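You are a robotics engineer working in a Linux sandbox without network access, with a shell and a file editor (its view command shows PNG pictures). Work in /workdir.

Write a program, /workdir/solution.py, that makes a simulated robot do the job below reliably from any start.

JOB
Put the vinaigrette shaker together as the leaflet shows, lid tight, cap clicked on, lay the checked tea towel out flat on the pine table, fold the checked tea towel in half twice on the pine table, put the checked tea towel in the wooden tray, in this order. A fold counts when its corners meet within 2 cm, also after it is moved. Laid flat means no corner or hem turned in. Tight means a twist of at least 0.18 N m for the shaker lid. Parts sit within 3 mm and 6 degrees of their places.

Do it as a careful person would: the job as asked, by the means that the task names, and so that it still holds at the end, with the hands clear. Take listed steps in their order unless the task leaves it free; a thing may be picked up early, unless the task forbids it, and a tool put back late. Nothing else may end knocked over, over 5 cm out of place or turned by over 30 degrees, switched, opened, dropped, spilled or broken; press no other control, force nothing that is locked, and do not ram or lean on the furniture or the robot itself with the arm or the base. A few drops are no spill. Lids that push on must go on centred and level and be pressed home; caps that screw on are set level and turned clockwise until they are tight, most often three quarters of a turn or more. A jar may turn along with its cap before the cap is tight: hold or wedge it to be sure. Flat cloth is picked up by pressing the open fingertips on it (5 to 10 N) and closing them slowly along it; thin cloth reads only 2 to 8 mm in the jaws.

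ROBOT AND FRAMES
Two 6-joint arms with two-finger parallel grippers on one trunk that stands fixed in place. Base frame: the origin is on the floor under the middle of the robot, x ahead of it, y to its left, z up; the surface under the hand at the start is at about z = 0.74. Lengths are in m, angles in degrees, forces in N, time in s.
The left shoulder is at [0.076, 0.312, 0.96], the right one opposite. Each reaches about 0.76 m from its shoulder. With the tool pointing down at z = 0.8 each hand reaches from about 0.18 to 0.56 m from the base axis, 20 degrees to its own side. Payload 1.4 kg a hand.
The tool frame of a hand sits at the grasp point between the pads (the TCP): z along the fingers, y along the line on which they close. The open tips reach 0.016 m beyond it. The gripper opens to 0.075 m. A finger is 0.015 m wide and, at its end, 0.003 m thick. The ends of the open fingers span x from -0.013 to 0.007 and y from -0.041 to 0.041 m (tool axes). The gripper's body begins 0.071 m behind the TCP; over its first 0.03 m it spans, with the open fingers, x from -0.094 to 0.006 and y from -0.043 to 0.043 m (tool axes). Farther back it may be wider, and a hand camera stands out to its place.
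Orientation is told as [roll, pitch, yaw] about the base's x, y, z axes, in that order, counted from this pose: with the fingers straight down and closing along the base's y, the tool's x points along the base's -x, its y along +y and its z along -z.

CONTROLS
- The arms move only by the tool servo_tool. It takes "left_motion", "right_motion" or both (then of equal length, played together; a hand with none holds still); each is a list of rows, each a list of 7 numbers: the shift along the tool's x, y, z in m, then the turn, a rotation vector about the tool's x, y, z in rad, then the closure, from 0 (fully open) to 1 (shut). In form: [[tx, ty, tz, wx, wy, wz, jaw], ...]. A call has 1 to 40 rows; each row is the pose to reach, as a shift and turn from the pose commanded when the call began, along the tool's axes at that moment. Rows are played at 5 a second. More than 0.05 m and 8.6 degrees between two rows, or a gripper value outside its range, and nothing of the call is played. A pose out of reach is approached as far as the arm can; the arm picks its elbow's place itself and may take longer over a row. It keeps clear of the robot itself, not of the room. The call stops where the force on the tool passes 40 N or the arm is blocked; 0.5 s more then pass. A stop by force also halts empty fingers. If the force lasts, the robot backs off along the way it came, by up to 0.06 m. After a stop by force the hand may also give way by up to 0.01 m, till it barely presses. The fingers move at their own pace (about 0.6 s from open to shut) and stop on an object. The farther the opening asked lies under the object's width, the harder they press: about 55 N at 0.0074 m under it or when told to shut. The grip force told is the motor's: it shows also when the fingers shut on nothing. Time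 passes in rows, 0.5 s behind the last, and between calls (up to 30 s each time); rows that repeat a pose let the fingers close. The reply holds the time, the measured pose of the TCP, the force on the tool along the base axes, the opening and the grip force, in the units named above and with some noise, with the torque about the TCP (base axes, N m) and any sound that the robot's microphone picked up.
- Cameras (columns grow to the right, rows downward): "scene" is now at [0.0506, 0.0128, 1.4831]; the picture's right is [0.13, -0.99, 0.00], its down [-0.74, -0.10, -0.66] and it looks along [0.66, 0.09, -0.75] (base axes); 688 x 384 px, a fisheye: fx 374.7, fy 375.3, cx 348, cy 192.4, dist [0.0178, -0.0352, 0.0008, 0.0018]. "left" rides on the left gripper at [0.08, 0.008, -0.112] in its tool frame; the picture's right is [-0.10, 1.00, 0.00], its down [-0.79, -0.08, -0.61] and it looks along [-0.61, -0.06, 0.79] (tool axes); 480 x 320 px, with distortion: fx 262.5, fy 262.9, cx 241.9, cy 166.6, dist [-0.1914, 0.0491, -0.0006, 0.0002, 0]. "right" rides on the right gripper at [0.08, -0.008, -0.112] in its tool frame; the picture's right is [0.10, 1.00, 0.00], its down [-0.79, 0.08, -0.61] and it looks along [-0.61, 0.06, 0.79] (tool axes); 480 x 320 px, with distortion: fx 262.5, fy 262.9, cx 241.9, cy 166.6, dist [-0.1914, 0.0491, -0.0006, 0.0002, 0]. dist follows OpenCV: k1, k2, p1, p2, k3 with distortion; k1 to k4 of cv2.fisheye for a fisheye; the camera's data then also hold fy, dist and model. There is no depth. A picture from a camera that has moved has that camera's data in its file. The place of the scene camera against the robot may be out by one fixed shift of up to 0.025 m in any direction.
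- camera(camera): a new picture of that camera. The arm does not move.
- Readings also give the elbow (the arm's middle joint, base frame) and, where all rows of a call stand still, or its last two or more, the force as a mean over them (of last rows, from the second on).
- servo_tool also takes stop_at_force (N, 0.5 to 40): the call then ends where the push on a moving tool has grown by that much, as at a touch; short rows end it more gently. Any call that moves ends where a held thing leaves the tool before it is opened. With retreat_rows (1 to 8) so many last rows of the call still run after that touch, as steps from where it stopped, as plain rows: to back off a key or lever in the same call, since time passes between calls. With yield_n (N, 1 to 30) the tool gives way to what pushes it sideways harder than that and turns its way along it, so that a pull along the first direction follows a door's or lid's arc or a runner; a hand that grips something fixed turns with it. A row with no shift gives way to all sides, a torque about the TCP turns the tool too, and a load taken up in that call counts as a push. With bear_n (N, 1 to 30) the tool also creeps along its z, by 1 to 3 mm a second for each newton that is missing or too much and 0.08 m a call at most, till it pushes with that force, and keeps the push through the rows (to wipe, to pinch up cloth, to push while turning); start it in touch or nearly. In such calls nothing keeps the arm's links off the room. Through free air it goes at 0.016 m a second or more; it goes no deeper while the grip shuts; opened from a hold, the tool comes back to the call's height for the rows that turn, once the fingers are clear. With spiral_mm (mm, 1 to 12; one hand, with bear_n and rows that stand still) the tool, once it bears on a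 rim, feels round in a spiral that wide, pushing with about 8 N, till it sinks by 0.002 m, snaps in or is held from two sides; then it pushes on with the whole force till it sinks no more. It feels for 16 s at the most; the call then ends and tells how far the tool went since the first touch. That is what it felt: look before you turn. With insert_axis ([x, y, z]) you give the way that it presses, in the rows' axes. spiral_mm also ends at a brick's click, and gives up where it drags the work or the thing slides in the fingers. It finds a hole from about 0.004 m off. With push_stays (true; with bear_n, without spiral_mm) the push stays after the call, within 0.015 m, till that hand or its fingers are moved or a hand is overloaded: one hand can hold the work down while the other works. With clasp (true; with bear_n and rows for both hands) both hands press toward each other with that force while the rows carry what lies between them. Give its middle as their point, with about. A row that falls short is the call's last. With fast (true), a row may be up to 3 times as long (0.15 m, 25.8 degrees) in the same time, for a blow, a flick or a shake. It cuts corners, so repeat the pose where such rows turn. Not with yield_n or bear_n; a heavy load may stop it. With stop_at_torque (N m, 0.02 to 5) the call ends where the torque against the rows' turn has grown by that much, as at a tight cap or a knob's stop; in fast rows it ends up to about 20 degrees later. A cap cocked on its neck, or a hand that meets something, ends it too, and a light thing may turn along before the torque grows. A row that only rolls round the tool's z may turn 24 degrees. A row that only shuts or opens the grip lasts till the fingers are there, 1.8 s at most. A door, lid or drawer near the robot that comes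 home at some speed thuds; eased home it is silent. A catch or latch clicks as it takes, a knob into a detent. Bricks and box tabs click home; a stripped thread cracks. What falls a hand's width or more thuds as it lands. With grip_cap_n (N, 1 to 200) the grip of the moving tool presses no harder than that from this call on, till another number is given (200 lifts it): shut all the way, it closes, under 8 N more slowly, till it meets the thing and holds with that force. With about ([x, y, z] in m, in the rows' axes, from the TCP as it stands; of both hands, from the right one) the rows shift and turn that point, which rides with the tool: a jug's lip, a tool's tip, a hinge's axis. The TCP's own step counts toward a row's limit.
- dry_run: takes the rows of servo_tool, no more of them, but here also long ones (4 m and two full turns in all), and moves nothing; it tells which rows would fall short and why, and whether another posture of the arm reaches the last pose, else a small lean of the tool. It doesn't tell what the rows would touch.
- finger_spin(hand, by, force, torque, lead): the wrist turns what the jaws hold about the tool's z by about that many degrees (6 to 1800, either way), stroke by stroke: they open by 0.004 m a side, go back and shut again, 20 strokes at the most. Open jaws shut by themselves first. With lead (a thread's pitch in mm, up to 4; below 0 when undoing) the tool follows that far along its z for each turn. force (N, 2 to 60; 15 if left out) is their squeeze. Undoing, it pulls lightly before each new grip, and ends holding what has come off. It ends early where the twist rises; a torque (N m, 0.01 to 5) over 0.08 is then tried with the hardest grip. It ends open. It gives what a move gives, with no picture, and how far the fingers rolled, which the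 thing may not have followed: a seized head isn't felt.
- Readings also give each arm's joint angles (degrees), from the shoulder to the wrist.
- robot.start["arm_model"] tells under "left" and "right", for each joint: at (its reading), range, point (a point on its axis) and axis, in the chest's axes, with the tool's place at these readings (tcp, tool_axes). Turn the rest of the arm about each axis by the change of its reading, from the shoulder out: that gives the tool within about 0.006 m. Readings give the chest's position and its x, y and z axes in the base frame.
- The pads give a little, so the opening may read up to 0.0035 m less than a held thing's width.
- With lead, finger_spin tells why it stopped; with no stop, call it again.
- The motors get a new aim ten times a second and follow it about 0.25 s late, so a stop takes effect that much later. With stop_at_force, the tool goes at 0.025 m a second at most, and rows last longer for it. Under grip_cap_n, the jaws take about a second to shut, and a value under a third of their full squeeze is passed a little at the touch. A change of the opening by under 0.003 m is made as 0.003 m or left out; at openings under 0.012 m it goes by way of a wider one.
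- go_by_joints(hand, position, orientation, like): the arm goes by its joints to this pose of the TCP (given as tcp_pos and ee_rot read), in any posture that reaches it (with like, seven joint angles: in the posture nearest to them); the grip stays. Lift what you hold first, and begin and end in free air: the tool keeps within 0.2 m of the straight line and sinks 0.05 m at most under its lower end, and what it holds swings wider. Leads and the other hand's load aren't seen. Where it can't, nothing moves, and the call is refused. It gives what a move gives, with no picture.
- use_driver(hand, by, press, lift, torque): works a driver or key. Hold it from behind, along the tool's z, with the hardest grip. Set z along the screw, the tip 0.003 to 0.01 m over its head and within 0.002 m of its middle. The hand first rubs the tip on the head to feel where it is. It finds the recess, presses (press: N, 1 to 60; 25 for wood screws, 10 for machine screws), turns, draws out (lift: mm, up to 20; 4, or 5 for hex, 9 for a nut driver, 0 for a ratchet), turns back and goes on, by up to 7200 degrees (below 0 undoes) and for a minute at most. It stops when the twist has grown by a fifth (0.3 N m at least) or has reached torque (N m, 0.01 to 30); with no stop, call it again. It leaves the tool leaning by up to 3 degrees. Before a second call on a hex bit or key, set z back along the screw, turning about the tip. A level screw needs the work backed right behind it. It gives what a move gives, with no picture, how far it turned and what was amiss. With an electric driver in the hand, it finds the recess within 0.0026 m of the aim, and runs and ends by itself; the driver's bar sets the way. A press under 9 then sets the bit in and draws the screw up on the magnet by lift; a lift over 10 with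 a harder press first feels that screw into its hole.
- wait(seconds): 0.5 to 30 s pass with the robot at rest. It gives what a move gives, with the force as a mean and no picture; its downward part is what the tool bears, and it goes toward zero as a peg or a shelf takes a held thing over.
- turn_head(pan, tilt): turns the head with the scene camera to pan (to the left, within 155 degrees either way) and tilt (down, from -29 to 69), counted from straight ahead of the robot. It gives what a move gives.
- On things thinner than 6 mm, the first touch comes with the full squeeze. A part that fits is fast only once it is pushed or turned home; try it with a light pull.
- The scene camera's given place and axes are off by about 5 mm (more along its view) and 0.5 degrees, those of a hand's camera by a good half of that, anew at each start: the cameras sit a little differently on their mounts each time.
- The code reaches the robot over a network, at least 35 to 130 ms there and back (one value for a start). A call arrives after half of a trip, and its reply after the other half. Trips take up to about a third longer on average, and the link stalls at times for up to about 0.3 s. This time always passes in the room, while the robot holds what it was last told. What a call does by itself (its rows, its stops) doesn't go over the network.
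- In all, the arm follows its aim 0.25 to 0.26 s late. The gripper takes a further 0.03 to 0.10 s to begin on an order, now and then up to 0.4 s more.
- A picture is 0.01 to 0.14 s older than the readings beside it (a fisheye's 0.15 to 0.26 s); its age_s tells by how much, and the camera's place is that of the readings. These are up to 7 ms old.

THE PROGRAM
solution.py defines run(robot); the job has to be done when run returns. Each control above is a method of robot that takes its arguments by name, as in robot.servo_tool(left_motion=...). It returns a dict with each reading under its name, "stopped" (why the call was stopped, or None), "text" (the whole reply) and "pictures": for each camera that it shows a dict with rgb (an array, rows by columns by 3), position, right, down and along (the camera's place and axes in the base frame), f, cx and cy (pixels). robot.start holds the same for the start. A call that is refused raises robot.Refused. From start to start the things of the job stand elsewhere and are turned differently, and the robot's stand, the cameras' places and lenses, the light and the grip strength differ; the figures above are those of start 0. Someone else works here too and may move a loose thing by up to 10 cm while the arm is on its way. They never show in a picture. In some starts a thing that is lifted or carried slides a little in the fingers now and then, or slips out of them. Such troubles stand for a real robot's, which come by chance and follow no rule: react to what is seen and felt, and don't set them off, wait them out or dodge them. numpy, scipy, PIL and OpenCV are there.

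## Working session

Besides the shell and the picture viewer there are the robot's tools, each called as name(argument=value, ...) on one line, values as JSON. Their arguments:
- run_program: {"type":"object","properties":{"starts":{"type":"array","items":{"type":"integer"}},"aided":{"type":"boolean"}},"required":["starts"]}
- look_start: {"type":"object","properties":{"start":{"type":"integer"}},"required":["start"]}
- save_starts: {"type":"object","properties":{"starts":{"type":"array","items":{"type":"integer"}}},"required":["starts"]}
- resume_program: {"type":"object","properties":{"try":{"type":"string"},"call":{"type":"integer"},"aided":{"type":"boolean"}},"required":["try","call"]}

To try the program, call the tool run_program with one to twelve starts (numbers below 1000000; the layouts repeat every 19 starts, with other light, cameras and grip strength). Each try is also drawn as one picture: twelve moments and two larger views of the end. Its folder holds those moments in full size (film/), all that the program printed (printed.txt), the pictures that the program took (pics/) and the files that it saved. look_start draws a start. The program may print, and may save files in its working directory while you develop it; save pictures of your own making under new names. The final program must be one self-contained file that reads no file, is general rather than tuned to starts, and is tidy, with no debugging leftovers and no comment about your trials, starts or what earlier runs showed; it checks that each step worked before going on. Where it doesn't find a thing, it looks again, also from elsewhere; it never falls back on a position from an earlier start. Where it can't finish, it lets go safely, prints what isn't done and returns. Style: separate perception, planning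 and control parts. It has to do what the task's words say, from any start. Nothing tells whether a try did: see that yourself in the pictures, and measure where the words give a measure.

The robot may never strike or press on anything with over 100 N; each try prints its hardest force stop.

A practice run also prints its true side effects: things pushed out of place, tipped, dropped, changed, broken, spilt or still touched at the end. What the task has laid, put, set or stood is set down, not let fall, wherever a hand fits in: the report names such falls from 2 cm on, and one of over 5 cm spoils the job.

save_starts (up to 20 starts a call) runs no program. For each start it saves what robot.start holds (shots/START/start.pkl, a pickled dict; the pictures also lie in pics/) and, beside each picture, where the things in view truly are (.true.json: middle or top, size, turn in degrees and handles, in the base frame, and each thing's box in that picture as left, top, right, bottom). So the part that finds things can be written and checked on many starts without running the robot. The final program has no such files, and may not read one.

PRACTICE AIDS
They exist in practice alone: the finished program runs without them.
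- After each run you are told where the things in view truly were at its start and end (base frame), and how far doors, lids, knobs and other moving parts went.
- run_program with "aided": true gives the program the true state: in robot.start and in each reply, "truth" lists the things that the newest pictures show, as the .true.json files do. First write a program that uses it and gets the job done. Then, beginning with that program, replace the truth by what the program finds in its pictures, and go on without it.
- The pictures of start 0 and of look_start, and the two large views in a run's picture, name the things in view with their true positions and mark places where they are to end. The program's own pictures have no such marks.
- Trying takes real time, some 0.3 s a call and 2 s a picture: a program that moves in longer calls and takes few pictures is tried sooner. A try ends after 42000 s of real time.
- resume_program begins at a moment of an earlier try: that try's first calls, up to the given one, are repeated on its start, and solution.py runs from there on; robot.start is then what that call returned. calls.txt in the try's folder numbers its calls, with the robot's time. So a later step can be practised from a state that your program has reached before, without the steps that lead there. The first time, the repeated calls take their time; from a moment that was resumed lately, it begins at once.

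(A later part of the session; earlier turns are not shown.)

```bash
cd /workdir/dev && cat > fk.py <<'EOF'
"""kinematic dry run of the towel moves in every saved layout"""
from fake import *
import time
LAY=pickle.load(open('layouts.pkl','rb'))
base=FakeRig('030_start62','done'); arms0=pickle.dumps(plain(base.arms))
def fresh(layout,cls):
    rig=base; rig.arms=unplain(pickle.loads(arms0)); rig.left,rig.right=rig.arms; job=cls(rig,layout,[]); rig.room=job.room; rig.view=None; rig.rows=0; return job
sol_dev.towel_held=lambda a:''; sol_dev.spy=lambda *a:None; sol_dev.mark=lambda *a:None; sol_dev.near_truth=lambda *a:''; sol_dev.towel_truth=lambda *a:''
def corners(job,side,grow=0):
    P=job.place; return {a:Corner(P.at(side*0.17-grow,a.side*0.24),heading(P.yaw-a.side*(90+45*side)),90,True) for a in job.rig.arms}
def grab(job,cs,facing):
    poses={a:job.corner_pose(a,c,facing) for a,c in cs.items()}
    print('  grab',[p and (round(yaw_of(p)),round(angle_between(p.R[:,2],-UP)),mm(norm(p.to_base(TIPS)-cs[a].tip))) for a,p in poses.items()])
    if None in poses.values(): raise Trouble('no pose')
    job.hover(poses); job.pinch({a:bearing(c.inward) for a,c in cs.items()},job.press_on(poses,0.05,8))
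def stretch(self,station,trailing):
    s=0.55 if trailing==0 else 0.44
    self.carry({arm: [replace(station_of(arm), point=at_height(fingertips(arm), max(fingertips(arm)[2], TABLE + 0.12)))] for arm in self.rig.arms}, hold=0)
    self.abreast([station],s,trailing); return s
class FC:
    corners=[]
Spreader.stretch=stretch; Spreader.survey=lambda s:FC()
for k in [int(a) for a in sys.argv[1:]] or LAY:
    layout=unplain(LAY[k][1]); job=fresh(layout,Spreader); L,R=job.rig.arms; print('LAYOUT',k,job.place.centre,job.place.yaw,round(room_beyond(layout,job.place)+job.place.centre[0],3),np.round(lane(layout),2))
    for name,f in (('far',lambda:(grab(job,corners(job,1,0.05),True),job.lay_out(1))),('free',lambda:(grab(job,corners(job,1),True),job.free_hands())),('near',lambda:(grab(job,corners(job,-1),False),job.lay_out(-1))),('show',lambda:(grab(job,corners(job,-1),False),job.show(1),job.show(-1),job.put_down(*job.rig.arms)))):
        job=fresh(layout,Spreader); sol_dev.LOG['lines'].clear(); t0=time.time()
        try: f()
        except Trouble as t: print('  TROUBLE',name,t)
        print('  ',name,job.rig.rows,round(time.time()-t0,1),[l.split('carry ')[1] for l in sol_dev.LOG['lines'] if 'carry' in l][-2:])
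EOF
python3 build.py y1.py && python3 -c "
import pickle; print(list(pickle.load(open('layouts.pkl','rb'))))" ; python3 fk.py 2>&1 | cut -c1-220 | head -120
```

```text
[0, 2, 6, 10, 5, 7, 16, 4, 3, 1, 9]
LAYOUT 0 [ 0.407 -0.085] -2 0.598 [-0.35  0.16]
  grab [(43, 0, 20), (-47, 24, 20)]
  close right [ 0.5   -0.309  0.764] 0.008
  close right [ 0.5   -0.309  0.761] 0.008
  close right [ 0.5   -0.309  0.761] 0.008
  close right [ 0.5   -0.309  0.761] 0.008
  close right [ 0.5   -0.309  0.761] 0.008
  close right [ 0.5   -0.309  0.761] 0.008
   far 180 7.1 ['0.313 [(32, 32, 43, 0), (39, 37, -46, 0)]', '0.204 [(30, 26, 43, 0), (36, 20, -47, 0)]']
  grab [(43, 24, 20), (-47, 16, 20)]
   free 137 4.4 ['0.216 [(26, 1, 43, 0), (18, 1, -47, 0)]']
  grab [(-47, 16, 20), (43, 16, 20)]
   near 177 6.4 ['0.222 [(49, 49, -47, 0), (44, 44, 43, 0)]', '0.123 [(48, 19, -47, 0), (43, 19, 43, 0)]']
  grab [(-47, 16, 20), (43, 16, 20)]
   show 161 8.0 ['0.336 [(36, 36, -92, 0), (30, 30, 88, 0)]', '0.32 [(37, 6, -92, 0), (30, 6, 88, 0)]']
LAYOUT 2 [0.407 0.01 ] -6 0.615 [-0.23  0.21]
  grab [(39, 8, 20), (-51, 24, 20)]
  close right [ 0.484 -0.22   0.764] 0.006
  close right [ 0.484 -0.22   0.761] 0.006
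  close right [ 0.484 -0.22   0.761] 0.006
  close right [ 0.484 -0.22   0.761] 0.006
  close right [ 0.484 -0.22   0.761] 0.006
  close right [ 0.484 -0.22   0.761] 0.006
   far 181 7.2 ['0.315 [(40, 38, 38, 0), (38, 36, -51, 0)]', '0.222 [(38, 26, 39, 0), (34, 11, -51, 0)]']
  grab [(39, 24, 20), (-51, 8, 20)]
   free 131 4.5 ['0.229 [(26, 1, 39, 0), (14, 1, -51, 0)]']
  grab [(-51, 8, 22), (39, 24, 20)]
  close right [ 0.233 -0.195  0.784] 0.006
   near 181 6.8 ['0.221 [(49, 48, -51, 0), (49, 49, 39, 0)]', '0.137 [(46, 11, -51, 0), (47, 26, 39, 0)]']
  grab [(-51, 8, 22), (39, 24, 20)]
  close right [ 0.233 -0.195  0.784] 0.006
   show 166 7.9 ['0.335 [(36, 36, -95, 0), (29, 29, 84, 0)]', '0.322 [(36, 6, -95, 0), (29, 6, 84, 0)]']
LAYOUT 6 [ 0.407 -0.015] -6 0.615 [-0.27  0.18]
  grab [(39, 8, 20), (-51, 0, 20)]
   far 182 6.8 ['0.322 [(39, 39, 38, 0), (40, 39, -51, 0)]', '0.195 [(38, 27, 39, 0), (37, 26, -51, 0)]']
  grab [(39, 24, 20), (-51, 24, 20)]
  close right [ 0.534 -0.25   0.761] 0.008
  close right [ 0.534 -0.25   0.761] 0.008
  close right [ 0.534 -0.25   0.761] 0.008
  close right [ 0.534 -0.25   0.761] 0.008
  close right [ 0.534 -0.25   0.761] 0.008
  close right [ 0.534 -0.25   0.761] 0.008
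  close right [ 0.534 -0.25   0.761] 0.008
  close right [ 0.534 -0.25   0.761] 0.008
  close right [ 0.534 -0.25   0.761] 0.008
  close right [ 0.534 -0.25   0.761] 0.008
  close right [ 0.534 -0.25   0.761] 0.008
  close right [ 0.534 -0.25   0.761] 0.008
  close right [ 0.534 -0.25   0.761] 0.008
   free 134 4.5 ['0.206 [(26, 1, 39, 0), (26, 1, -51, 0)]']
  grab [(-51, 8, 22), (39, 24, 20)]
   near 182 6.6 ['0.221 [(50, 49, -51, 0), (48, 48, 39, 0)]', '0.136 [(47, 11, -51, 0), (47, 26, 39, 0)]']
  grab [(-51, 8, 22), (39, 24, 20)]
   show 166 8.0 ['0.339 [(36, 36, -95, 0), (30, 30, 84, 0)]', '0.321 [(36, 6, -95, 0), (29, 6, 84, 0)]']
LAYOUT 10 [ 0.407 -0.025] 0 0.613 [-0.29  0.16]
  grab [(45, 0, 20), (-45, 0, 20)]
   far 177 6.8 ['0.327 [(38, 38, 45, 0), (38, 38, -44, 0)]', '0.206 [(36, 18, 45, 0), (37, 33, -45, 0)]']
  grab [(45, 16, 20), (-45, 32, 20)]
   free 133 4.7 ['0.215 [(18, 1, 45, 0), (34, 1, -45, 0)]']
  grab [(-45, 16, 22), (45, 16, 20)]
   near 178 5.9 ['0.229 [(48, 48, -45, 0), (48, 48, 45, 0)]', '0.125 [(47, 19, -45, 0), (47, 19, 45, 0)]']
  grab [(-45, 16, 22), (45, 16, 20)]
   show 161 7.6 ['0.336 [(32, 32, -90, 0), (32, 32, 90, 0)]', '0.322 [(33, 6, -90, 0), (32, 6, 90, 0)]']
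LAYOUT 5 [ 0.407 -0.045] -4 0.615 [-0.3  0.2]
  grab [(41, 0, 20), (-49, 0, 20)]
   far 180 6.5 ['0.323 [(38, 38, 41, 0), (40, 37, -48, 0)]', '0.22 [(36, 26, 41, 0), (37, 12, -49, 0)]']
  grab [(41, 24, 20), (-49, 8, 20)]
   free 135 4.2 ['0.227 [(26, 1, 41, 0), (15, 1, -49, 0)]']
  grab [(-49, 16, 20), (41, 24, 20)]
   near 181 6.5 ['0.222 [(51, 50, -49, 0), (48, 48, 41, 0)]', '0.115 [(49, 19, -49, 0), (47, 26, 41, 0)]']
  grab [(-49, 16, 20), (41, 24, 20)]
   show 164 7.8 ['0.335 [(36, 36, -94, 0), (29, 29, 86, 0)]', '0.321 [(36, 6, -94, 0), (29, 6, 86, 0)]']
LAYOUT 7 [ 0.407 -0.035] -6 0.612 [-0.28  0.17]
  grab [(39, 8, 20), (-51, 0, 20)]
   far 182 6.8 ['0.322 [(39, 39, 39, 0), (40, 38, -50, 0)]', '0.214 [(37, 34, 39, 0), (37, 12, -51, 0)]']
  grab [(39, 32, 20), (-51, 8, 20)]
   free 135 4.7 ['0.224 [(34, 1, 39, 0), (15, 1, -51, 0)]']
  grab [(-51, 8, 22), (39, 24, 20)]
   near 181 6.5 ['0.223 [(51, 49, -51, 0), (47, 47, 39, 0)]', '0.135 [(48, 11, -51, 0), (46, 26, 39, 0)]']
  grab [(-51, 8, 22), (39, 24, 20)]
   show 165 7.9 ['0.334 [(37, 37, -95, 0), (29, 29, 84, 0)]', '0.321 [(37, 6, -95, 0), (29, 6, 84, 0)]']
LAYOUT 16 [ 0.407 -0.135] -2 0.589 [-0.4   0.06]
  grab [(43, 8, 20), (-47, 0, 20)]
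   far 184 6.9 ['0.282 [(28, 27, 43, 0), (43, 40, -46, 0)]', '0.192 [(41, 38, 43, 0), (40, 19, -47, 0)]']
  grab [(43, 40, 20), (-47, 16, 20)]
   free 140 4.8 ['0.203 [(41, 3, 43, 0), (19, 2, -47, 0)]']
  grab [(-47, 16, 22), (43, 16, 20)]
   near 177 7.0 ['0.223 [(51, 51, -47, 0), (43, 43, 43, 0)]', '0.123 [(50, 20, -47, 0), (42, 18, 43, 0)]']
  grab [(-47, 16, 22), (43, 16, 20)]
   show 160 8.2 ['0.336 [(39, 39, -92, 0), (31, 31, 88, 0)]', '0.308 [(40, 6, -92, 0), (31, 6, 88, 0)]']
LAYOUT 4 [ 0.407 -0.08 ] 0 0.585 [-0.35  0.16]
  grab [(45, 0, 20), (-45, 0, 20)]
  close right [ 0.512 -0.305  0.763] 0.007
  close right [ 0.512 -0.305  0.76 ] 0.007
  close right [ 0.512 -0.305  0.76 ] 0.007
  close right [ 0.512 -0.305  0.76 ] 0.007
  close right [ 0.512 -0.305  0.76 ] 0.007
  close right [ 0.512 -0.305  0.76 ] 0.007
   far 179 6.7 ['0.315 [(32, 32, 45, 0), (37, 37, -44, 0)]', '0.204 [(30, 25, 45, 0), (36, 20, -45, 0)]']
  grab [(45, 24, 20), (-45, 16, 20)]
   free 136 4.3 ['0.217 [(26, 1, 45, 0), (18, 1, -45, 0)]']
  grab [(-45, 24, 20), (45, 16, 20)]
   near 177 6.3 ['0.222 [(47, 47, -45, 0), (42, 42, 45, 0)]', '0.114 [(45, 27, -45, 0), (41, 19, 45, 0)]']
  grab [(-45, 24, 20), (45, 16, 20)]
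   show 161 7.8 ['0.335 [(35, 35, -90, 0), (31, 31, 90, 0)]', '0.317 [(35, 6, -90, 0), (31, 6, 90, 0)]']
LAYOUT 3 [ 0.407 -0.085] 0 0.609 [-0.35  0.17]
  grab [(45, 0, 20), (-45, 24, 20)]
  close right [ 0.508 -0.306  0.764] 0.007
  close right [ 0.508 -0.306  0.761] 0.007
  close right [ 0.508 -0.306  0.761] 0.007
  close right [ 0.508 -0.306  0.761] 0.007
  close right [ 0.508 -0.306  0.761] 0.007
  close right [ 0.508 -0.306  0.761] 0.007
   far 179 7.0 ['0.313 [(31, 31, 45, 0), (37, 37, -44, 0)]', '0.197 [(33, 33, 45, 0), (36, 21, -45, 0)]']
  grab [(45, 32, 20), (-45, 16, 20)]
   free 136 4.4 ['0.211 [(34, 1, 45, 0), (19, 1, -45, 0)]']
  grab [(-45, 24, 20), (45, 16, 20)]
   near 178 6.4 ['0.224 [(51, 51, -45, 0), (46, 46, 45, 0)]', '0.114 [(49, 27, -45, 0), (45, 19, 45, 0)]']
  grab [(-45, 24, 20), (45, 16, 20)]
   show 161 7.8 ['0.335 [(35, 35, -90, 0), (31, 31, 90, 0)]', '0.316 [(35, 6, -90, 0), (31, 6, 90, 0)]']
```

```bash
cd /workdir/dev && ./t.sh 103_start92 200 | head -60; echo; ./t.sh 103_start90 200 | sed -n '/cap/,$p' | head -70
```

```text
[3] tray 0.8045
[33] calibrated [ -0.    0.2   0.3  -1.6  -0.3  -0.8  -1.9   4.2   2.5   1.2   0.1   1.7  -0.6   0.    0.3   0.4   0.8   0.   -3.5  -0.   -3.2 -14.4  -2.9  11.7  -2.2  -2.3   0.4  -0.3  -0.   -0.2   0
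  -0.2   0.6  -0.5  -2.   -3.4  -1.5  -4.1   0.2   1.2] [[118, 86], [108, 88, 105, 112, 110, 105], [36, 20, 38, 69, 87, 80, 58, 79]]
[33] find lid 0.8851 0.866 [0.486 0.212 0.764] 10.19
[33] find strainer 0.9183 0.9112 [0.368 0.234 0.754] 0.0001871
[33] find bottle 0.5517 0.6051 [ 0.387 -0.029  0.801] 0.001728
[33] find bottle 0.4539 0.2385 [ 0.419 -0.01   0.767] 89.21
[33] find bottle 0.4014 0.2067 [0.386 0.004 0.769] 93.4
[33] find cap 0.7145 0.9455 [0.332 0.096 0.755] 6.723e-06
[33] checkpoint cal
[37] located bottle 0.7148 [ 0.389 -0.026  0.8  ] 0.001219 err [2.  2.3 0.4] t0/0
[39] last look 0.6839 [-0.181 -1.395  0.652]
[43] gripped 0.0548 [-1.278  2.07  -4.449]
[47] held 0.6982 [ 0.398 -0.627 41.096] 0.404 err [0.  0.4 1.7] t0/1
[52] lowered [0.483 0.039 1.735] [-0.2  -0.96  4.58]
[60] located bottle 0.6589 [ 0.273 -0.011  0.801] 0.0009807 err [1.5 1.9 0.7] t0/0
[64] located strainer 0.9467 [0.368 0.236 0.754] 2.277e-05 err [ 1.   2.4 -0.3] t0/0
[66] last look 0.9432 [-1.951 -1.179 -0.489]
[69] gripped 0.0473 [1.044 0.386 0.519]
[73] held 0.7211 [ 0.787  0.007 19.414] 0.7053 err [-0.2  3.4  2.1] t1/1
[73] target 0.6215 [-2.161 -0.379  0.   ] err [-0.7  1.5  0.7] t0/0
[78] lowered [ 0.144 -0.483  8.828] [ 0.2  -1.38  6.41]
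[85] inspected strainer 0.8838 [-0.759  1.498  2.274] 1.317 err [0.7 3.4 2.9] t1/0
[92] lowered [ 1.536 -0.406 -0.575] [ 0.02 -1.03  5.95]
[93] pushed [ 1.436 -0.509 -0.21 ] [-1.24  0.01  6.46]
[100] inspected strainer 0.9002 [0.19  0.207 2.07 ] 1.361 err [1.7 2.1 2.7] t1/0
[109] lowered [ 0.614 -0.168 -0.584] [-0.2  -1.04  6.18]
[110] pushed [ 0.412 -0.269 -0.409] [-1.8   1.94 11.09]
[117] inspected strainer 0.8789 [0.369 0.054 1.945] 1.495 err [1.8 1.9 2.6] t1/0
[123] lowered [ 0.393 -0.216 -0.288] [ 0.59 -0.37  6.  ]
[124] pushed [ 0.085 -0.413 -1.209] [ 0.39  0.67 16.42]
[131] inspected strainer 0.8844 [-0.338 -0.309  2.061] 1.545 err [1.1 1.6 2.7] t2/0
[131] TROUBLE put the strainer in the strainer does not go home
[137] located bottle 0.3167 [ 0.271 -0.013  0.801] 0.000546 err [-0.9  0.1  0.5] t0/0
[141] located strainer 0.1332 [ 0.292 -0.029  0.748] 0.0001906 err [  19.6  -16.  -111.2] t0/0
[151] find strainer 0.4269 0.2011 [0.323 0.104 0.754] 1.161e-05
[151] find strainer 0.3067 0.3927 [0.322 0.092 0.755] 28.68
[151] find strainer 0.2911 0.38 [ 0.576 -0.244  0.747] 3.726e-05
[155] located strainer 0.2031 [0.321 0.093 0.757] 35.94 err [  48.5  106.2 -102.2] t36/0
[166] find strainer 0.4311 0.1768 [0.332 0.11  0.754] 3.078e-06
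[166] find strainer 0.2826 0.4384 [0.318 0.091 0.758] 42.01
[166] find strainer 0.2771 0.4131 [ 0.611 -0.196  0.747] 9.274e-06
[170] located strainer 0.2026 [0.32  0.093 0.757] 36.39 err [  48.3  106.5 -102.1] t36/0
[170] TROUBLE put the strainer in the strainer cannot be made out
[177] located bottle 0.2978 [ 0.271 -0.013  0.8  ] 0.0004611 err [-0.6 -0.4  0.5] t0/0
[187] find bottle 0.6169 0.3705 [ 0.274 -0.009  0.8  ] 0.000397
[187] find bottle 0.4635 0.2994 [0.293 0.016 0.769] 92.8
[187] find bottle 0.4272 0.1831 [ 0.255 -0.005  0.8  ] 4.884e-05
[191] located bottle 0.3102 [ 0.271 -0.013  0.8  ] 0.0003132 err [-0.9  0.4  0.4] t0/0
[201] find strainer 0.43 0.169 [0.329 0.109 0.754] 1.007e-05
[201] find strainer 0.3023 0.372 [0.32  0.093 0.755] 29.8
[201] find strainer 0.2934 0.3737 [ 0.576 -0.245  0.747] 3.961e-05
[205] located strainer 0.2095 [0.32  0.094 0.757] 36.86 err [  47.7  106.6 -102. ] t37/0
[216] find strainer 0.426 0.1897 [0.323 0.105 0.754] 1.126e-05
[216] find strainer 0.3251 0.3791 [0.32  0.093 0.756] 30.37
[216] find strainer 0.2985 0.3895 [ 0.576 -0.244  0.747] 2.949e-05
[220] located strainer 0.1982 [0.321 0.093 0.757] 35.8 err [  48.5  106.4 -102.2] t36/0
[231] find strainer 0.4235 0.1798 [0.33  0.109 0.754] 4.269e-06
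[231] find strainer 0.3203 0.3585 [0.32  0.093 0.755] 29.73
[231] find strainer 0.2839 0.2535 [ 0.603 -0.196  0.747] 8.452e-06

[33] find cap 0.9719 0.9827 [0.31  0.012 0.748] 1.821e-05
[33] checkpoint cal
[37] located bottle 0.5307 [0.471 0.149 0.808] 0.0004506 err [5.9 2.2 0.5] t0/0
[39] last look 0.527 [ 1.029 -1.455  0.665]
[44] gripped 0.0549 [ 2.045  1.49  -0.996]
[48] held 0.6817 [ 5.19  -0.234 42.972] 0.4051 err [-2.5  2.   1.8] t0/0
[55] lowered [ 1.092 -0.486  0.528] [ 1.34 -0.42  6.9 ]
[63] located bottle 0.7176 [0.393 0.398 0.801] 0.0008409 err [-0.7  1.7  0.7] t0/0
[67] located strainer 0.9575 [0.413 0.263 0.754] 7.939e-05 err [-0.7 -0.1  0. ] t0/0
[69] last look 0.9404 [-1.439 -1.036 -0.453]
[72] gripped 0.0479 [-0.94  -2.229 -1.549]
[76] held 0.5455 [-0.679 -0.127 16.935] 2.499 err [-3.2  1.4  3.2] t1/1
[76] target 0.7346 [-1.394  0.606  0.   ] err [-2.1  2.4  0.7] t0/0
[83] lowered [ 0.075  0.529 -0.882] [1.72 0.29 7.7 ]
[90] inspected strainer 0.8516 [0.056 0.931 0.395] 1.551 err [-1.7  1.7  1.1] t2/0
[94] located bottle with the strainer 0.842 [0.393 0.398 0.803] 0.0002407 err [-1.9  0.9  0.2] t0/0
[98] located lid 0.7801 [0.302 0.223 0.767] 0.0001505 err [-2.3  0.3  0.6] t0/0
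[100] last look 0.7697 [-0.62  -0.876  1.05 ]
[104] gripped 0.0581 [ 0.046  2.17  -0.05 ]
[108] held 0.8295 [ 2.101 -0.007 -1.544] 0.5882 err [ 1.9 -0.1  3.8] t1/1
[108] target 0.7963 [ 1.893 -0.767  0.   ] err [0.  0.1 0.2] t0/0
[118] lowered [-0.504  0.934  3.518] [-0.21 -0.46  7.29]
[119] pushed [-2.951  0.644 -1.692] [ 1.85  0.31 11.16]
[120] stroke -3.092 89.43 [ 1.45  1.44 14.62] [ 0.19 -0.04  0.1 ]
[128] inspected lid 0.9407 [-3.056  0.026  2.027] 0.4681 err [-1.9  1.9  4.2] t0/0
[132] located shaker 0.6405 [0.392 0.397 0.811] 0.0002465 err [-0.1  1.2 -3.1] t0/0
[134] last look 0.8798 [ 0.434 -0.106  6.647]
[137] gripped 0.058 [ 0.246 -2.666 -1.737]
[138] pushed [-1.599 -1.02  -4.541] [-1.75  0.77 20.09]
[139] stroke -0.9803 104.7 [ 1.08 -1.07 16.31] [ 0.16 -0.09  0.1 ]
[147] located shaker 0.7289 [0.384 0.396 0.811] 0.0003403 err [-3.1  2.9 -1. ] t0/0
[149] last look 0.8837 [ 2.535 -1.491  4.022]
[152] gripped 0.058 [-0.224 -1.41  -1.406]
[158] holding 0.0547 [-1.7  -3.09  1.23] [ 0.61  0.42 -2.16] [-0.14  0.04  0.04] [ 0.17 -0.12  0.01]
[186] twist 35.77 [0.2 0.2]
[187] twist 38.75 [0.43 0.42]
[193] held 0.8652 [ 3.714  0.001 48.789] 0.6823 err [-4.3  1.8  3. ] t2/1
[198] lowered [ 1.037 -0.007  3.449] [ 0.44 -0.42  4.25]
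[206] located shaker 0.8396 [0.386 0.398 0.812] 0.0003461 err [-1.2  0.3  1. ] t0/0
[210] located cap 0.9887 [0.308 0.01  0.749] 2.772e-05 err [-1.6 -2.8  0.6] t0/0
[212] last look 0.9872 [-2.165 -0.601 -0.05 ]
[216] gripped 0.0163 [1.087 0.4   0.811]
[219] TROUBLE click the cap on the cap is not in the fingers as it should be
[226] located shaker 0.8663 [0.385 0.399 0.811] 0.0003699 err [-2.3  1.3  0.9] t0/0
[230] located cap 0.4846 [0.307 0.009 0.749] 3.912e-06 err [-2.1 -3.8 -4.4] t0/89
[241] find cap 0.8321 0.5377 [0.309 0.011 0.748] 1.35e-05
[241] find cap 0.4855 0.4308 [ 0.284 -0.207  0.749] 1.186e-05
[241] find cap 0.4745 0.3427 [ 0.322 -0.211  0.749] 1.791e-05
[245] located cap 0.4928 [0.308 0.01  0.749] 5.263e-06 err [-1.2 -2.9 -4.5] t0/89
[256] find cap 0.8351 0.4615 [0.31  0.012 0.748] 1.152e-05
[256] find cap 0.5116 0.4685 [ 0.288 -0.211  0.748] 5.4e-06
[256] find cap 0.472 0.4285 [ 0.318 -0.211  0.749] 1.549e-05
[260] located cap 0.4405 [0.307 0.011 0.749] 1.549e-05 err [-2.  -1.8 -4.5] t0/89
[260] TROUBLE click the cap on the cap cannot be made out
[267] located shaker 0.8624 [0.385 0.399 0.811] 0.0003743 err [-2.2  1.4  0.9] t0/0
[277] find cap 0.7562 0.4725 [0.306 0.011 0.749] 7.04e-06
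[277] find cap 0.4994 0.3748 [ 0.285 -0.207  0.749] 1.64e-05
[277] find cap 0.4698 0.4649 [ 0.319 -0.213  0.749] 1.269e-05
[281] located cap 0.4627 [0.307 0.01  0.749] 1.201e-05 err [-1.6 -3.1 -4.4] t0/89
[292] find cap 0.6384 0.4011 [0.308 0.012 0.749] 1.261e-05
[292] find cap 0.4643 0.496 [ 0.281 -0.206  0.749] 8.749e-06
[292] find cap 0.4618 0.4085 [ 0.321 -0.212  0.749] 2.476e-05
[296] located cap 0.4591 [0.308 0.01  0.749] 4.905e-06 err [-1.2 -2.6 -4.4] t0/89
[307] find cap 0.8252 0.5052 [0.31  0.012 0.748] 1.243e-05
[307] find cap 0.4918 0.5284 [ 0.287 -0.212  0.749] 1.693e-05
[307] find cap 0.4702 0.4419 [ 0.321 -0.214  0.749] 2.117e-05
[311] located cap 0.4512 [0.306 0.011 0.749] 9.076e-06 err [-2.5 -1.8 -4.5] t0/89
[311] TROUBLE click the cap on the cap cannot be made out
[316] bottle[0.387, 0.398, 0.8]t0y100 strainer[0.387, 0.398, 0.859]t0y11 lid[0.387, 0.398, 0.862]t0y-73 cap[0.309, 0.013, 0.753]t89y-44
[316] checkpoint done
```

```bash
cd /workdir/dev && cat src/24_parts.py
```

```text
@dataclass(frozen=True)
class Kind:
    """A round part. Rings are (radius, height over its foot). A contour is a cue and the solids,
    each spanned by rings, inside whose joint outline that cue is high. `aloft` are other contours
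    for when it is off the table; `doubt` is the share of them that a picture has to bear out."""
    name: str
    rings: tuple
    contours: tuple
    doubt: float = 0.6
    holes: bool = False
    aloft: tuple = ()

    @property
    def radius(self):
        return max(radius for radius, _ in self.rings)

    @property
    def height(self):
        return self.rings[-1][1]


def on_bottle(name, kind, seat):
    """The bottle with a part on it, made out by that part."""
    def raised(rings):
        return tuple((radius, height + seat) for radius, height in rings)

    contours = tuple((cue, raised(rings)) for cue, rings in kind.contours)
    return Kind(name, BOTTLE.rings[:2] + raised(kind.rings), contours, 0.5, kind.holes)


BOTTLE = Kind("bottle", ((0.028, 0.0), (0.028, 0.092), (0.0245, 0.1), (0.0245, 0.12)),
              (("glass", ((0.027, 0.0), (0.027, 0.094)), ((0.024, 0.1), (0.024, 0.119))), ("line", ((0.025, 0.119),))), 0.3)
LID = Kind("lid", ((0.0295, 0.0), (0.0295, 0.023), (0.0095, 0.029), (0.0095, 0.038)),
           (("teal", ((0.0277, 0.001), (0.0285, 0.0235), (0.009, 0.038))), ("hole", ((0.0053, 0.0365),))))
STRAINER = Kind("strainer", ((0.019, 0.0), (0.0245, 0.008), (0.0245, 0.014)), (("light", ((0.0243, 0.014),)),), holes=True)
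CAP = Kind("cap", ((0.0135, 0.0), (0.0135, 0.017)), (("light", ((0.013, 0.017),)),),
           aloft=(("plain", ((0.0136, 0.0), (0.0136, 0.017))),))
STRAINER_SEAT, LID_SEAT, CAP_SEAT = 0.112, 0.103, 0.1295
OPEN_SHAKER = on_bottle("bottle with the strainer", STRAINER, STRAINER_SEAT)
SHAKER = on_bottle("shaker", LID, LID_SEAT)
HOLE_CIRCLE, HOLE_RADIUS = 0.0105, 0.0025


def ring_points(rings, count=48):
    """Points on rings; a ring that is off the axis has its middle's x and y as further entries."""
    turns = np.linspace(0, 2 * np.pi, count, endpoint=False)
    return np.vstack([np.c_[r * np.cos(turns), r * np.sin(turns), np.full(count, h)] + (vec(middle, 0) if middle else 0)
                      for r, h, *middle in rings])


@dataclass
class Part:
    """A part with the pose of its foot; the pose's z is the part's axis."""
    kind: Kind
    pose: Pose

    @property
    def axis(self):
        return self.pose.R[:, 2]

    @property
    def tilt(self):
        return angle_between(self.axis, UP)

    @property
    def middle(self):
        return self.at(self.kind.height / 2)

    @property
    def top(self):
        return self.at(self.kind.height)

    def at(self, height):
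        return self.pose.p + self.axis * height

    def surface(self):
        radii, heights = np.transpose(self.kind.rings)
        levels = np.linspace(0, self.kind.height, int(self.kind.height / 0.008) + 2)
        return self.pose.to_base(ring_points(zip(np.interp(levels, heights, radii), levels), 24))

    def footprint(self, grid):
        mask = np.zeros(grid.shape, np.uint8)
        hull = cv2.convexHull(grid.cells(self.surface())[:, ::-1].round().astype(np.int32))
        return cv2.fillConvexPoly(mask, hull, 1) > 0


def part_at(kind, middle, axis=UP):
    return Part(kind, Pose(vec(middle) - axis * kind.height / 2, rotation_between(UP, axis)))


class Cues:
    """Images of a view in which the parts stand out, each with a mask of where it tells nothing."""

    def __init__(self, view, layout):
        colours = Colours(view)
        self.view, self.white = view, np.clip(colours.cloth * 1.25, 0, 1)
        red, green = colours.image[..., 0], colours.image[..., 1]
        teal = np.clip((green - red) / (green + red + 25) * 2, 0, 1)
        robot = grown(grown(colours.dark & (teal < 0.2), -5), 8)
        ground = view.on_level(np.indices(red.shape[::-1])[:, ::4, ::4].T, TABLE + 0.004)
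        on_board = cv2.resize(layout.board.distance(ground), red.shape[::-1]) < 0
        cluttered = cv2.resize(layout.at(ground, ~layout.bare | grown(layout.heap, 4)), red.shape[::-1]) > 0.1
        tint = -colours.red - np.median(-colours.red[on_board]) if on_board.any() else 0
        glass = np.where(on_board, tint / 0.08, colours.cloth / 0.45) * (teal < 0.3)
        light = green / colours.pine
        line = cv2.morphologyEx(np.log(colours.image[..., 2] + 10), cv2.MORPH_TOPHAT, disc(3))
        self.images = {"teal": teal, "light": light * 3, "hole": -np.log(light + 0.05),
                       "glass": np.clip(glass, -0.3, 1.3), "line": line * 3, "plain": self.white * (1 - teal)}
        self.blind = dict.fromkeys(self.images, robot)
        self.blind["plain"] = grown(grown(colours.dark & (self.white < 0.5) & (teal < 0.2), -3), 7)
        self.blind["glass"] = robot | cluttered | grown(on_board, 5) & ~grown(on_board, -5)

    def hide(self, part):
        """Takes what a part covers out of account."""
        hull = cv2.convexHull(self.view.project(part.surface()).round().astype(np.int32))
        covered = grown(cv2.fillConvexPoly(np.zeros(self.white.shape, np.uint8), hull, 1), 4)
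        self.blind = {cue: mask | covered for cue, mask in self.blind.items()}

    def level(self, image, z):
        return self.view.from_above(image.astype(np.float32), SHELF, z)

    def weight(self, cue, z, reach=0):
        """How much the cue counts in each cell of a level: more where the camera is near."""
        seen = grown(self.level(~self.blind[cue], z) > 0.95, -reach)
        return seen * np.minimum(0.3 / norm(SHELF.points(z) - self.view.pose.p), 1)


def outline_of(view, pose, rings, spacing=4.0):
    """Points, in the part's frame, on the outline of rings in a view, with their pixel normals."""
    points = ring_points(rings)
    pixels = view.project(pose.to_base(points))
    hull = cv2.convexHull(pixels.astype(np.float32), returnPoints=False)[:, 0]
    hull = np.append(hull, hull[0])
    marks = np.r_[0, np.cumsum(norm(np.diff(pixels[hull], axis=0)))]
    places = np.linspace(0, marks[-1], int(np.clip(marks[-1] / spacing, 8, 80)), endpoint=False)
    points = np.array([np.interp(places, marks, column) for column in points[hull].T]).T
    pixels = view.project(pose.to_base(points))
    along = unit(np.roll(pixels, -1, 0) - np.roll(pixels, 1, 0))
    return points, pixels, np.c_[along[:, 1], -along[:, 0]]


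def joint_outline(view, pose, solids):
    """Like outline_of, less the points that another of the solids covers."""
    outlines, kept = [outline_of(view, pose, rings) for rings in solids], []
    for outline in outlines:
        free = np.ones(len(outline[0]), bool)
        for _, pixels, normals in (other for other in outlines if other is not outline):
            free &= ((outline[1][:, None] - pixels) * normals).sum(-1).max(1) > 0
        kept.append([column[free] for column in outline])
    return [np.vstack(columns) for columns in zip(*kept)]


def contours_in(shot, kind, pose):
    """A part's contours. The strainer's include its holes, turned as the picture shows them."""
    if not kind.holes:
        return kind.aloft if kind.aloft and pose.p[2] > TABLE + 0.03 else kind.contours
    circle = ring_points([(HOLE_CIRCLE, kind.height)], 72)
    darkness = sample(shot.images["hole"], shot.view.project(pose.to_base(circle)))
    phase = np.angle(darkness @ np.exp(6j * np.arctan2(circle[:, 1], circle[:, 0])), deg=True) / 6
    middles = [np.zeros(2)] + [HOLE_CIRCLE * heading(phase + angle)[:2] for angle in range(0, 360, 60)]
    return kind.contours + tuple(("hole", ((HOLE_RADIUS, kind.height, *middle),)) for middle in middles)


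def fit_part(part, shots, spread, reaches=(9, 6, 4, 3, 2), rests_on=None, bloom=1e-3):
    """Moves a part until its contours lie on the edges in the Cues `shots`.

    spread: how far it may shift (mm) along and turn (degrees) about its own axes. Each of
    several pictures may also slide by a pixel or two, for what the calibration has left, and
    the part may look larger or smaller by about `bloom` pixels.
    Returns the part and the share of its visible contours that the pictures bear out.
    """
    kind, middle = part.kind, UP * part.kind.height / 2
    spread = vec(spread, bloom, [1.5 if len(shots) > 1 else 1e-3] * 2 * len(shots))

    def posed(x):
        turn = rotation(vec(x[3:5], 0))
        return part.pose.then(Pose(x[:3] / 1000 + middle - turn @ middle, turn))

    def priors(x):
        if rests_on is None:
            return x / spread
        return vec(x / spread, (posed(x).to_base(ring_points(kind.rings))[:, 2].min() - rests_on) / 0.0004)

    def misses(x):
        pose, slides = posed(x), x[6:].reshape(-1, 2)
        return x[5] + np.concatenate([((shots[k].view.project(pose.to_base(points)) + slides[k] - found) * normals).sum(1)
                                      for k, points, found, normals in edges])

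    x = np.zeros(len(spread))
    for reach in reaches:
        edges, visible = [], 0
        for k, shot, (cue, *solids) in [(k, shot, contour) for k, shot in enumerate(shots)
                                        for contour in contours_in(shot, kind, posed(x))]:
            points, pixels, normals = joint_outline(shot.view, posed(x), solids)
            if cue == "hole" and (reach > 6 or np.ptp(pixels, axis=0).max() < 4.5):
                continue
            pixels = pixels + x[6:].reshape(-1, 2)[k]
            offsets, falls = steepest_fall(shot.images[cue], pixels, normals, min(reach, 3) if cue == "hole" else reach)
            found = pixels + normals * offsets[:, None]
            seen = shot.view.shows(found) & (sample(shot.blind[cue].astype(np.float32), found) < 0.1)
            good = seen & (falls > 0.12)
            if good.any():
                edges.append((k, points[good], found[good], normals[good]))
            visible += seen.sum()
        if sum(len(edge[1]) for edge in edges) < 8:
            return part, 0.0
        x = robust_fit(misses, priors, x, spread, max(reach / 4, 0.5), weight=0.6)
    return Part(kind, posed(x)), np.exp(-(misses(x) / 1.5) ** 2).sum() / max(visible, 20)


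def support_under(part, board):
    """The height of what the part's lowest point rests on."""
    if part.tilt > 60:
        on_board = max(board.distance(part.at(h)) for h in (0.02, 0.08)) < 0
    else:
        on_board = part.tilt < 7 and board.distance(part.middle) < 0.6 * part.kind.rings[0][0]
    return TABLE + BOARD_HEIGHT * on_board


def fit_resting(part, shots, board, reaches=(9, 6, 4, 3)):
    """Fits a part that stands, leans or lies on the table or the board."""
    free = 25.0 if abs(board.distance(part.middle)) < part.kind.radius + 0.01 or part.tilt > 7 else 3.0
    part, _ = fit_part(part, shots, vec(15, 15, 15 if part.tilt > 60 else 4, free, free), reaches)
    if part.tilt < 7:
        part, free = part_at(part.kind, part.middle), 0.01
    return fit_part(part, shots, vec(5, 5, 5, free, free), (3, 2), support_under(part, board))


def fit_either_way(part, shots, board):
    """Like fit_resting; a lying part is also tried end for end."""
    guesses = [part] + [part_at(part.kind, part.middle, -part.axis)] * (part.tilt > 60)
    return max((fit_resting(guess, shots, board) for guess in guesses), key=lambda fit: fit[1])


def centred(grip, kind):
    """A part's pose in the tool frame once the flat pads have closed on it."""
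    axis = unit(grip.R[:, 2] * (1, 0, 1))
    middle = grip.to_base(UP * kind.height / 2) * (1, 0, 1)
    across = vec(0, 1, 0)
    return Pose(middle - axis * kind.height / 2, np.c_[np.cross(across, axis), across, axis])


def fit_held(part, shot):
    """Fits a part in the fingers, where it can slide along the pads and pivot between them."""
    spread, bloom = (vec(1.3, 0.7, 2.5, 1, 2), 1.5) if part.kind is CAP else (vec(4, 0.7, 4, 1.5, 6), 0.2)
    guesses = [Part(part.kind, part.pose.shifted(shot.view.hand.R[:, 2] * slid)) for slid in (0, 0.006)]
    fits = [fit_part(guess, [shot], spread, (8, 5, 3, 2), bloom=bloom) for guess in guesses]
    return fits[int(fits[1][1] > fits[0][1] + 0.1)]


SHELF = Grid((0.17, 0.68), (-0.30, 0.58), 0.002)


def blurred(image, radius):
    return cv2.filter2D(image.astype(np.float32), -1, disc(radius) / np.float32(disc(radius).sum()))


def around(image, radius):
    """What lies at this radius from each cell, in twelve directions."""
    shifts = (np.c_[np.eye(2), radius * heading(angle)[:2]] for angle in range(0, 360, 30))
    return np.array([cv2.warpAffine(image, shift, image.shape[::-1]) for shift in shifts])


def agreed(shots, cue, z, score, reach=0):
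    """The mean of the views' scores on a level, low where few of them see it."""
    weights = [shot.weight(cue, z, reach) for shot in shots]
    return sum(score(shot, z) * weight for shot, weight in zip(shots, weights)) / (sum(weights) + 0.25)


def teal_disc(shots, z):
    return blurred(agreed(shots, "teal", z, lambda shot, z: shot.level(shot.images["teal"], z)), 14)


def lid_scores(shots):
    yield teal_disc(shots, TABLE + 0.02), TABLE + 0.024, UP


def shaker_scores(shots):
    yield teal_disc(shots, TABLE + LID_SEAT + 0.02), TABLE + 0.003 + SHAKER.height / 2, UP


def pierced_disc(shots, level):
    """The strainer's top is a white disc whose middle the holes make darker."""
    def score(shot, z):
        light, white = shot.level(shot.images["light"], z) + 0.1, shot.level(shot.white, z)
        rim = np.sort(around(light, 9), axis=0)[:6].mean(0)
        holes = np.clip(1 - blurred(light, 6) / (rim + 0.01), 0, 0.15) / 0.15
        return cv2.dilate(holes * blurred(white, 11) ** 4, disc(2))

    return blurred(agreed(shots, "light", level, score, 8), 1)


def strainer_scores(shots):
    yield pierced_disc(shots, TABLE + 0.019), TABLE + 0.013, UP


def open_shaker_scores(shots):
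    yield pierced_disc(shots, TABLE + 0.003 + OPEN_SHAKER.height), TABLE + 0.003 + OPEN_SHAKER.height / 2, UP


def cap_scores(shots):
    """Its top is a white disc that is lighter than what lies round it, on every side."""
    def score(shot, z):
        light, white = np.log(shot.level(shot.images["light"], z) + 0.1), shot.level(shot.white, z)
        steps = np.sort(np.clip(around(light, 4.5) - around(light, 9), -0.2, 0.15), axis=0)
        return cv2.dilate(np.maximum(steps[:6].mean(0), 0) / 0.15 * blurred(white, 4) ** 2, disc(1))

    for z in (TABLE + 0.017, TABLE + 0.023):
        yield blurred(agreed(shots, "light", z, score, 6), 1), z - 0.0085, UP


def bottle_scores(shots):
    """Its glass tints what lies behind it: at three heights if it stands, in a strip if it lies."""
    def glass(shot, z):
        return shot.level(np.clip(shot.images["glass"], 0, 1), z)

    low, middle, high = (agreed(shots, "glass", TABLE + height, glass) for height in (0.03, 0.06, 0.09))
    filled = np.minimum.reduce([blurred(layer, 12) for layer in (low, middle, high)])
    yield filled - 0.5 * blurred(middle, 30), TABLE + 0.063, UP
    offsets = (np.indices((81, 81)).transpose(1, 2, 0) - 40) * SHELF.cell
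    for yaw in range(0, 180, 10):
        distance = Slab(np.zeros(2), yaw, (0.115, 0.052)).distance(offsets)
        inside, outside = distance < 0, (distance > 0.004) & (distance < 0.016)
        kernel = (inside / inside.sum() - 0.7 * outside / outside.sum()).astype(np.float32)
        yield cv2.filter2D(low.astype(np.float32), -1, kernel), TABLE + 0.028, heading(yaw)


SCORES = {SHAKER: shaker_scores, LID: lid_scores, OPEN_SHAKER: open_shaker_scores, STRAINER: strainer_scores,
          BOTTLE: bottle_scores, CAP: cap_scores}


def find_part(kind, shots, board, taken):
    """Searches the views for a part, outside the cells `taken`. Returns it, or None."""
    layers = list(SCORES[kind](shots))
    scores = np.where(taken, -1, [layer[0] for layer in layers])
    best = (0.0, None)
    for _ in range(3):
        layer, *cell = np.unravel_index(scores.argmax(), scores.shape)
        score, (_, z, axis) = scores.max(), layers[layer]
        if score < max(0.15, best[0]):
            break
        part, support = fit_either_way(part_at(kind, vec(SHELF.place(cell), z), axis), shots, board)
        trace("find", kind.name, score, support, part.middle, part.tilt)  #DBG
        if support > 0.55 * kind.doubt and min(score, 1) * support > best[0]:
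            best = (min(score, 1) * support, part)
        scores[:, norm(SHELF.points(0)[..., :2] - SHELF.place(cell)) < kind.radius] = -1
    return best[1]


def find_parts(kinds, views, layout, known=()):
    """The parts of these kinds that the views show, as {kind: part}."""
    shots = [Cues(view, layout) for view in views]
    taken = layout.at(SHELF.points(0), grown(~layout.bare, 5) | layout.heap) > 0
    for part in known:
        taken |= grown(part.footprint(SHELF), 4)
    found = {}
    for kind in SCORES:
        part = kind in kinds and find_part(kind, shots, layout.board, taken)
        if part:
            found[kind] = part
            taken |= grown(part.footprint(SHELF), 4)
    return found
```

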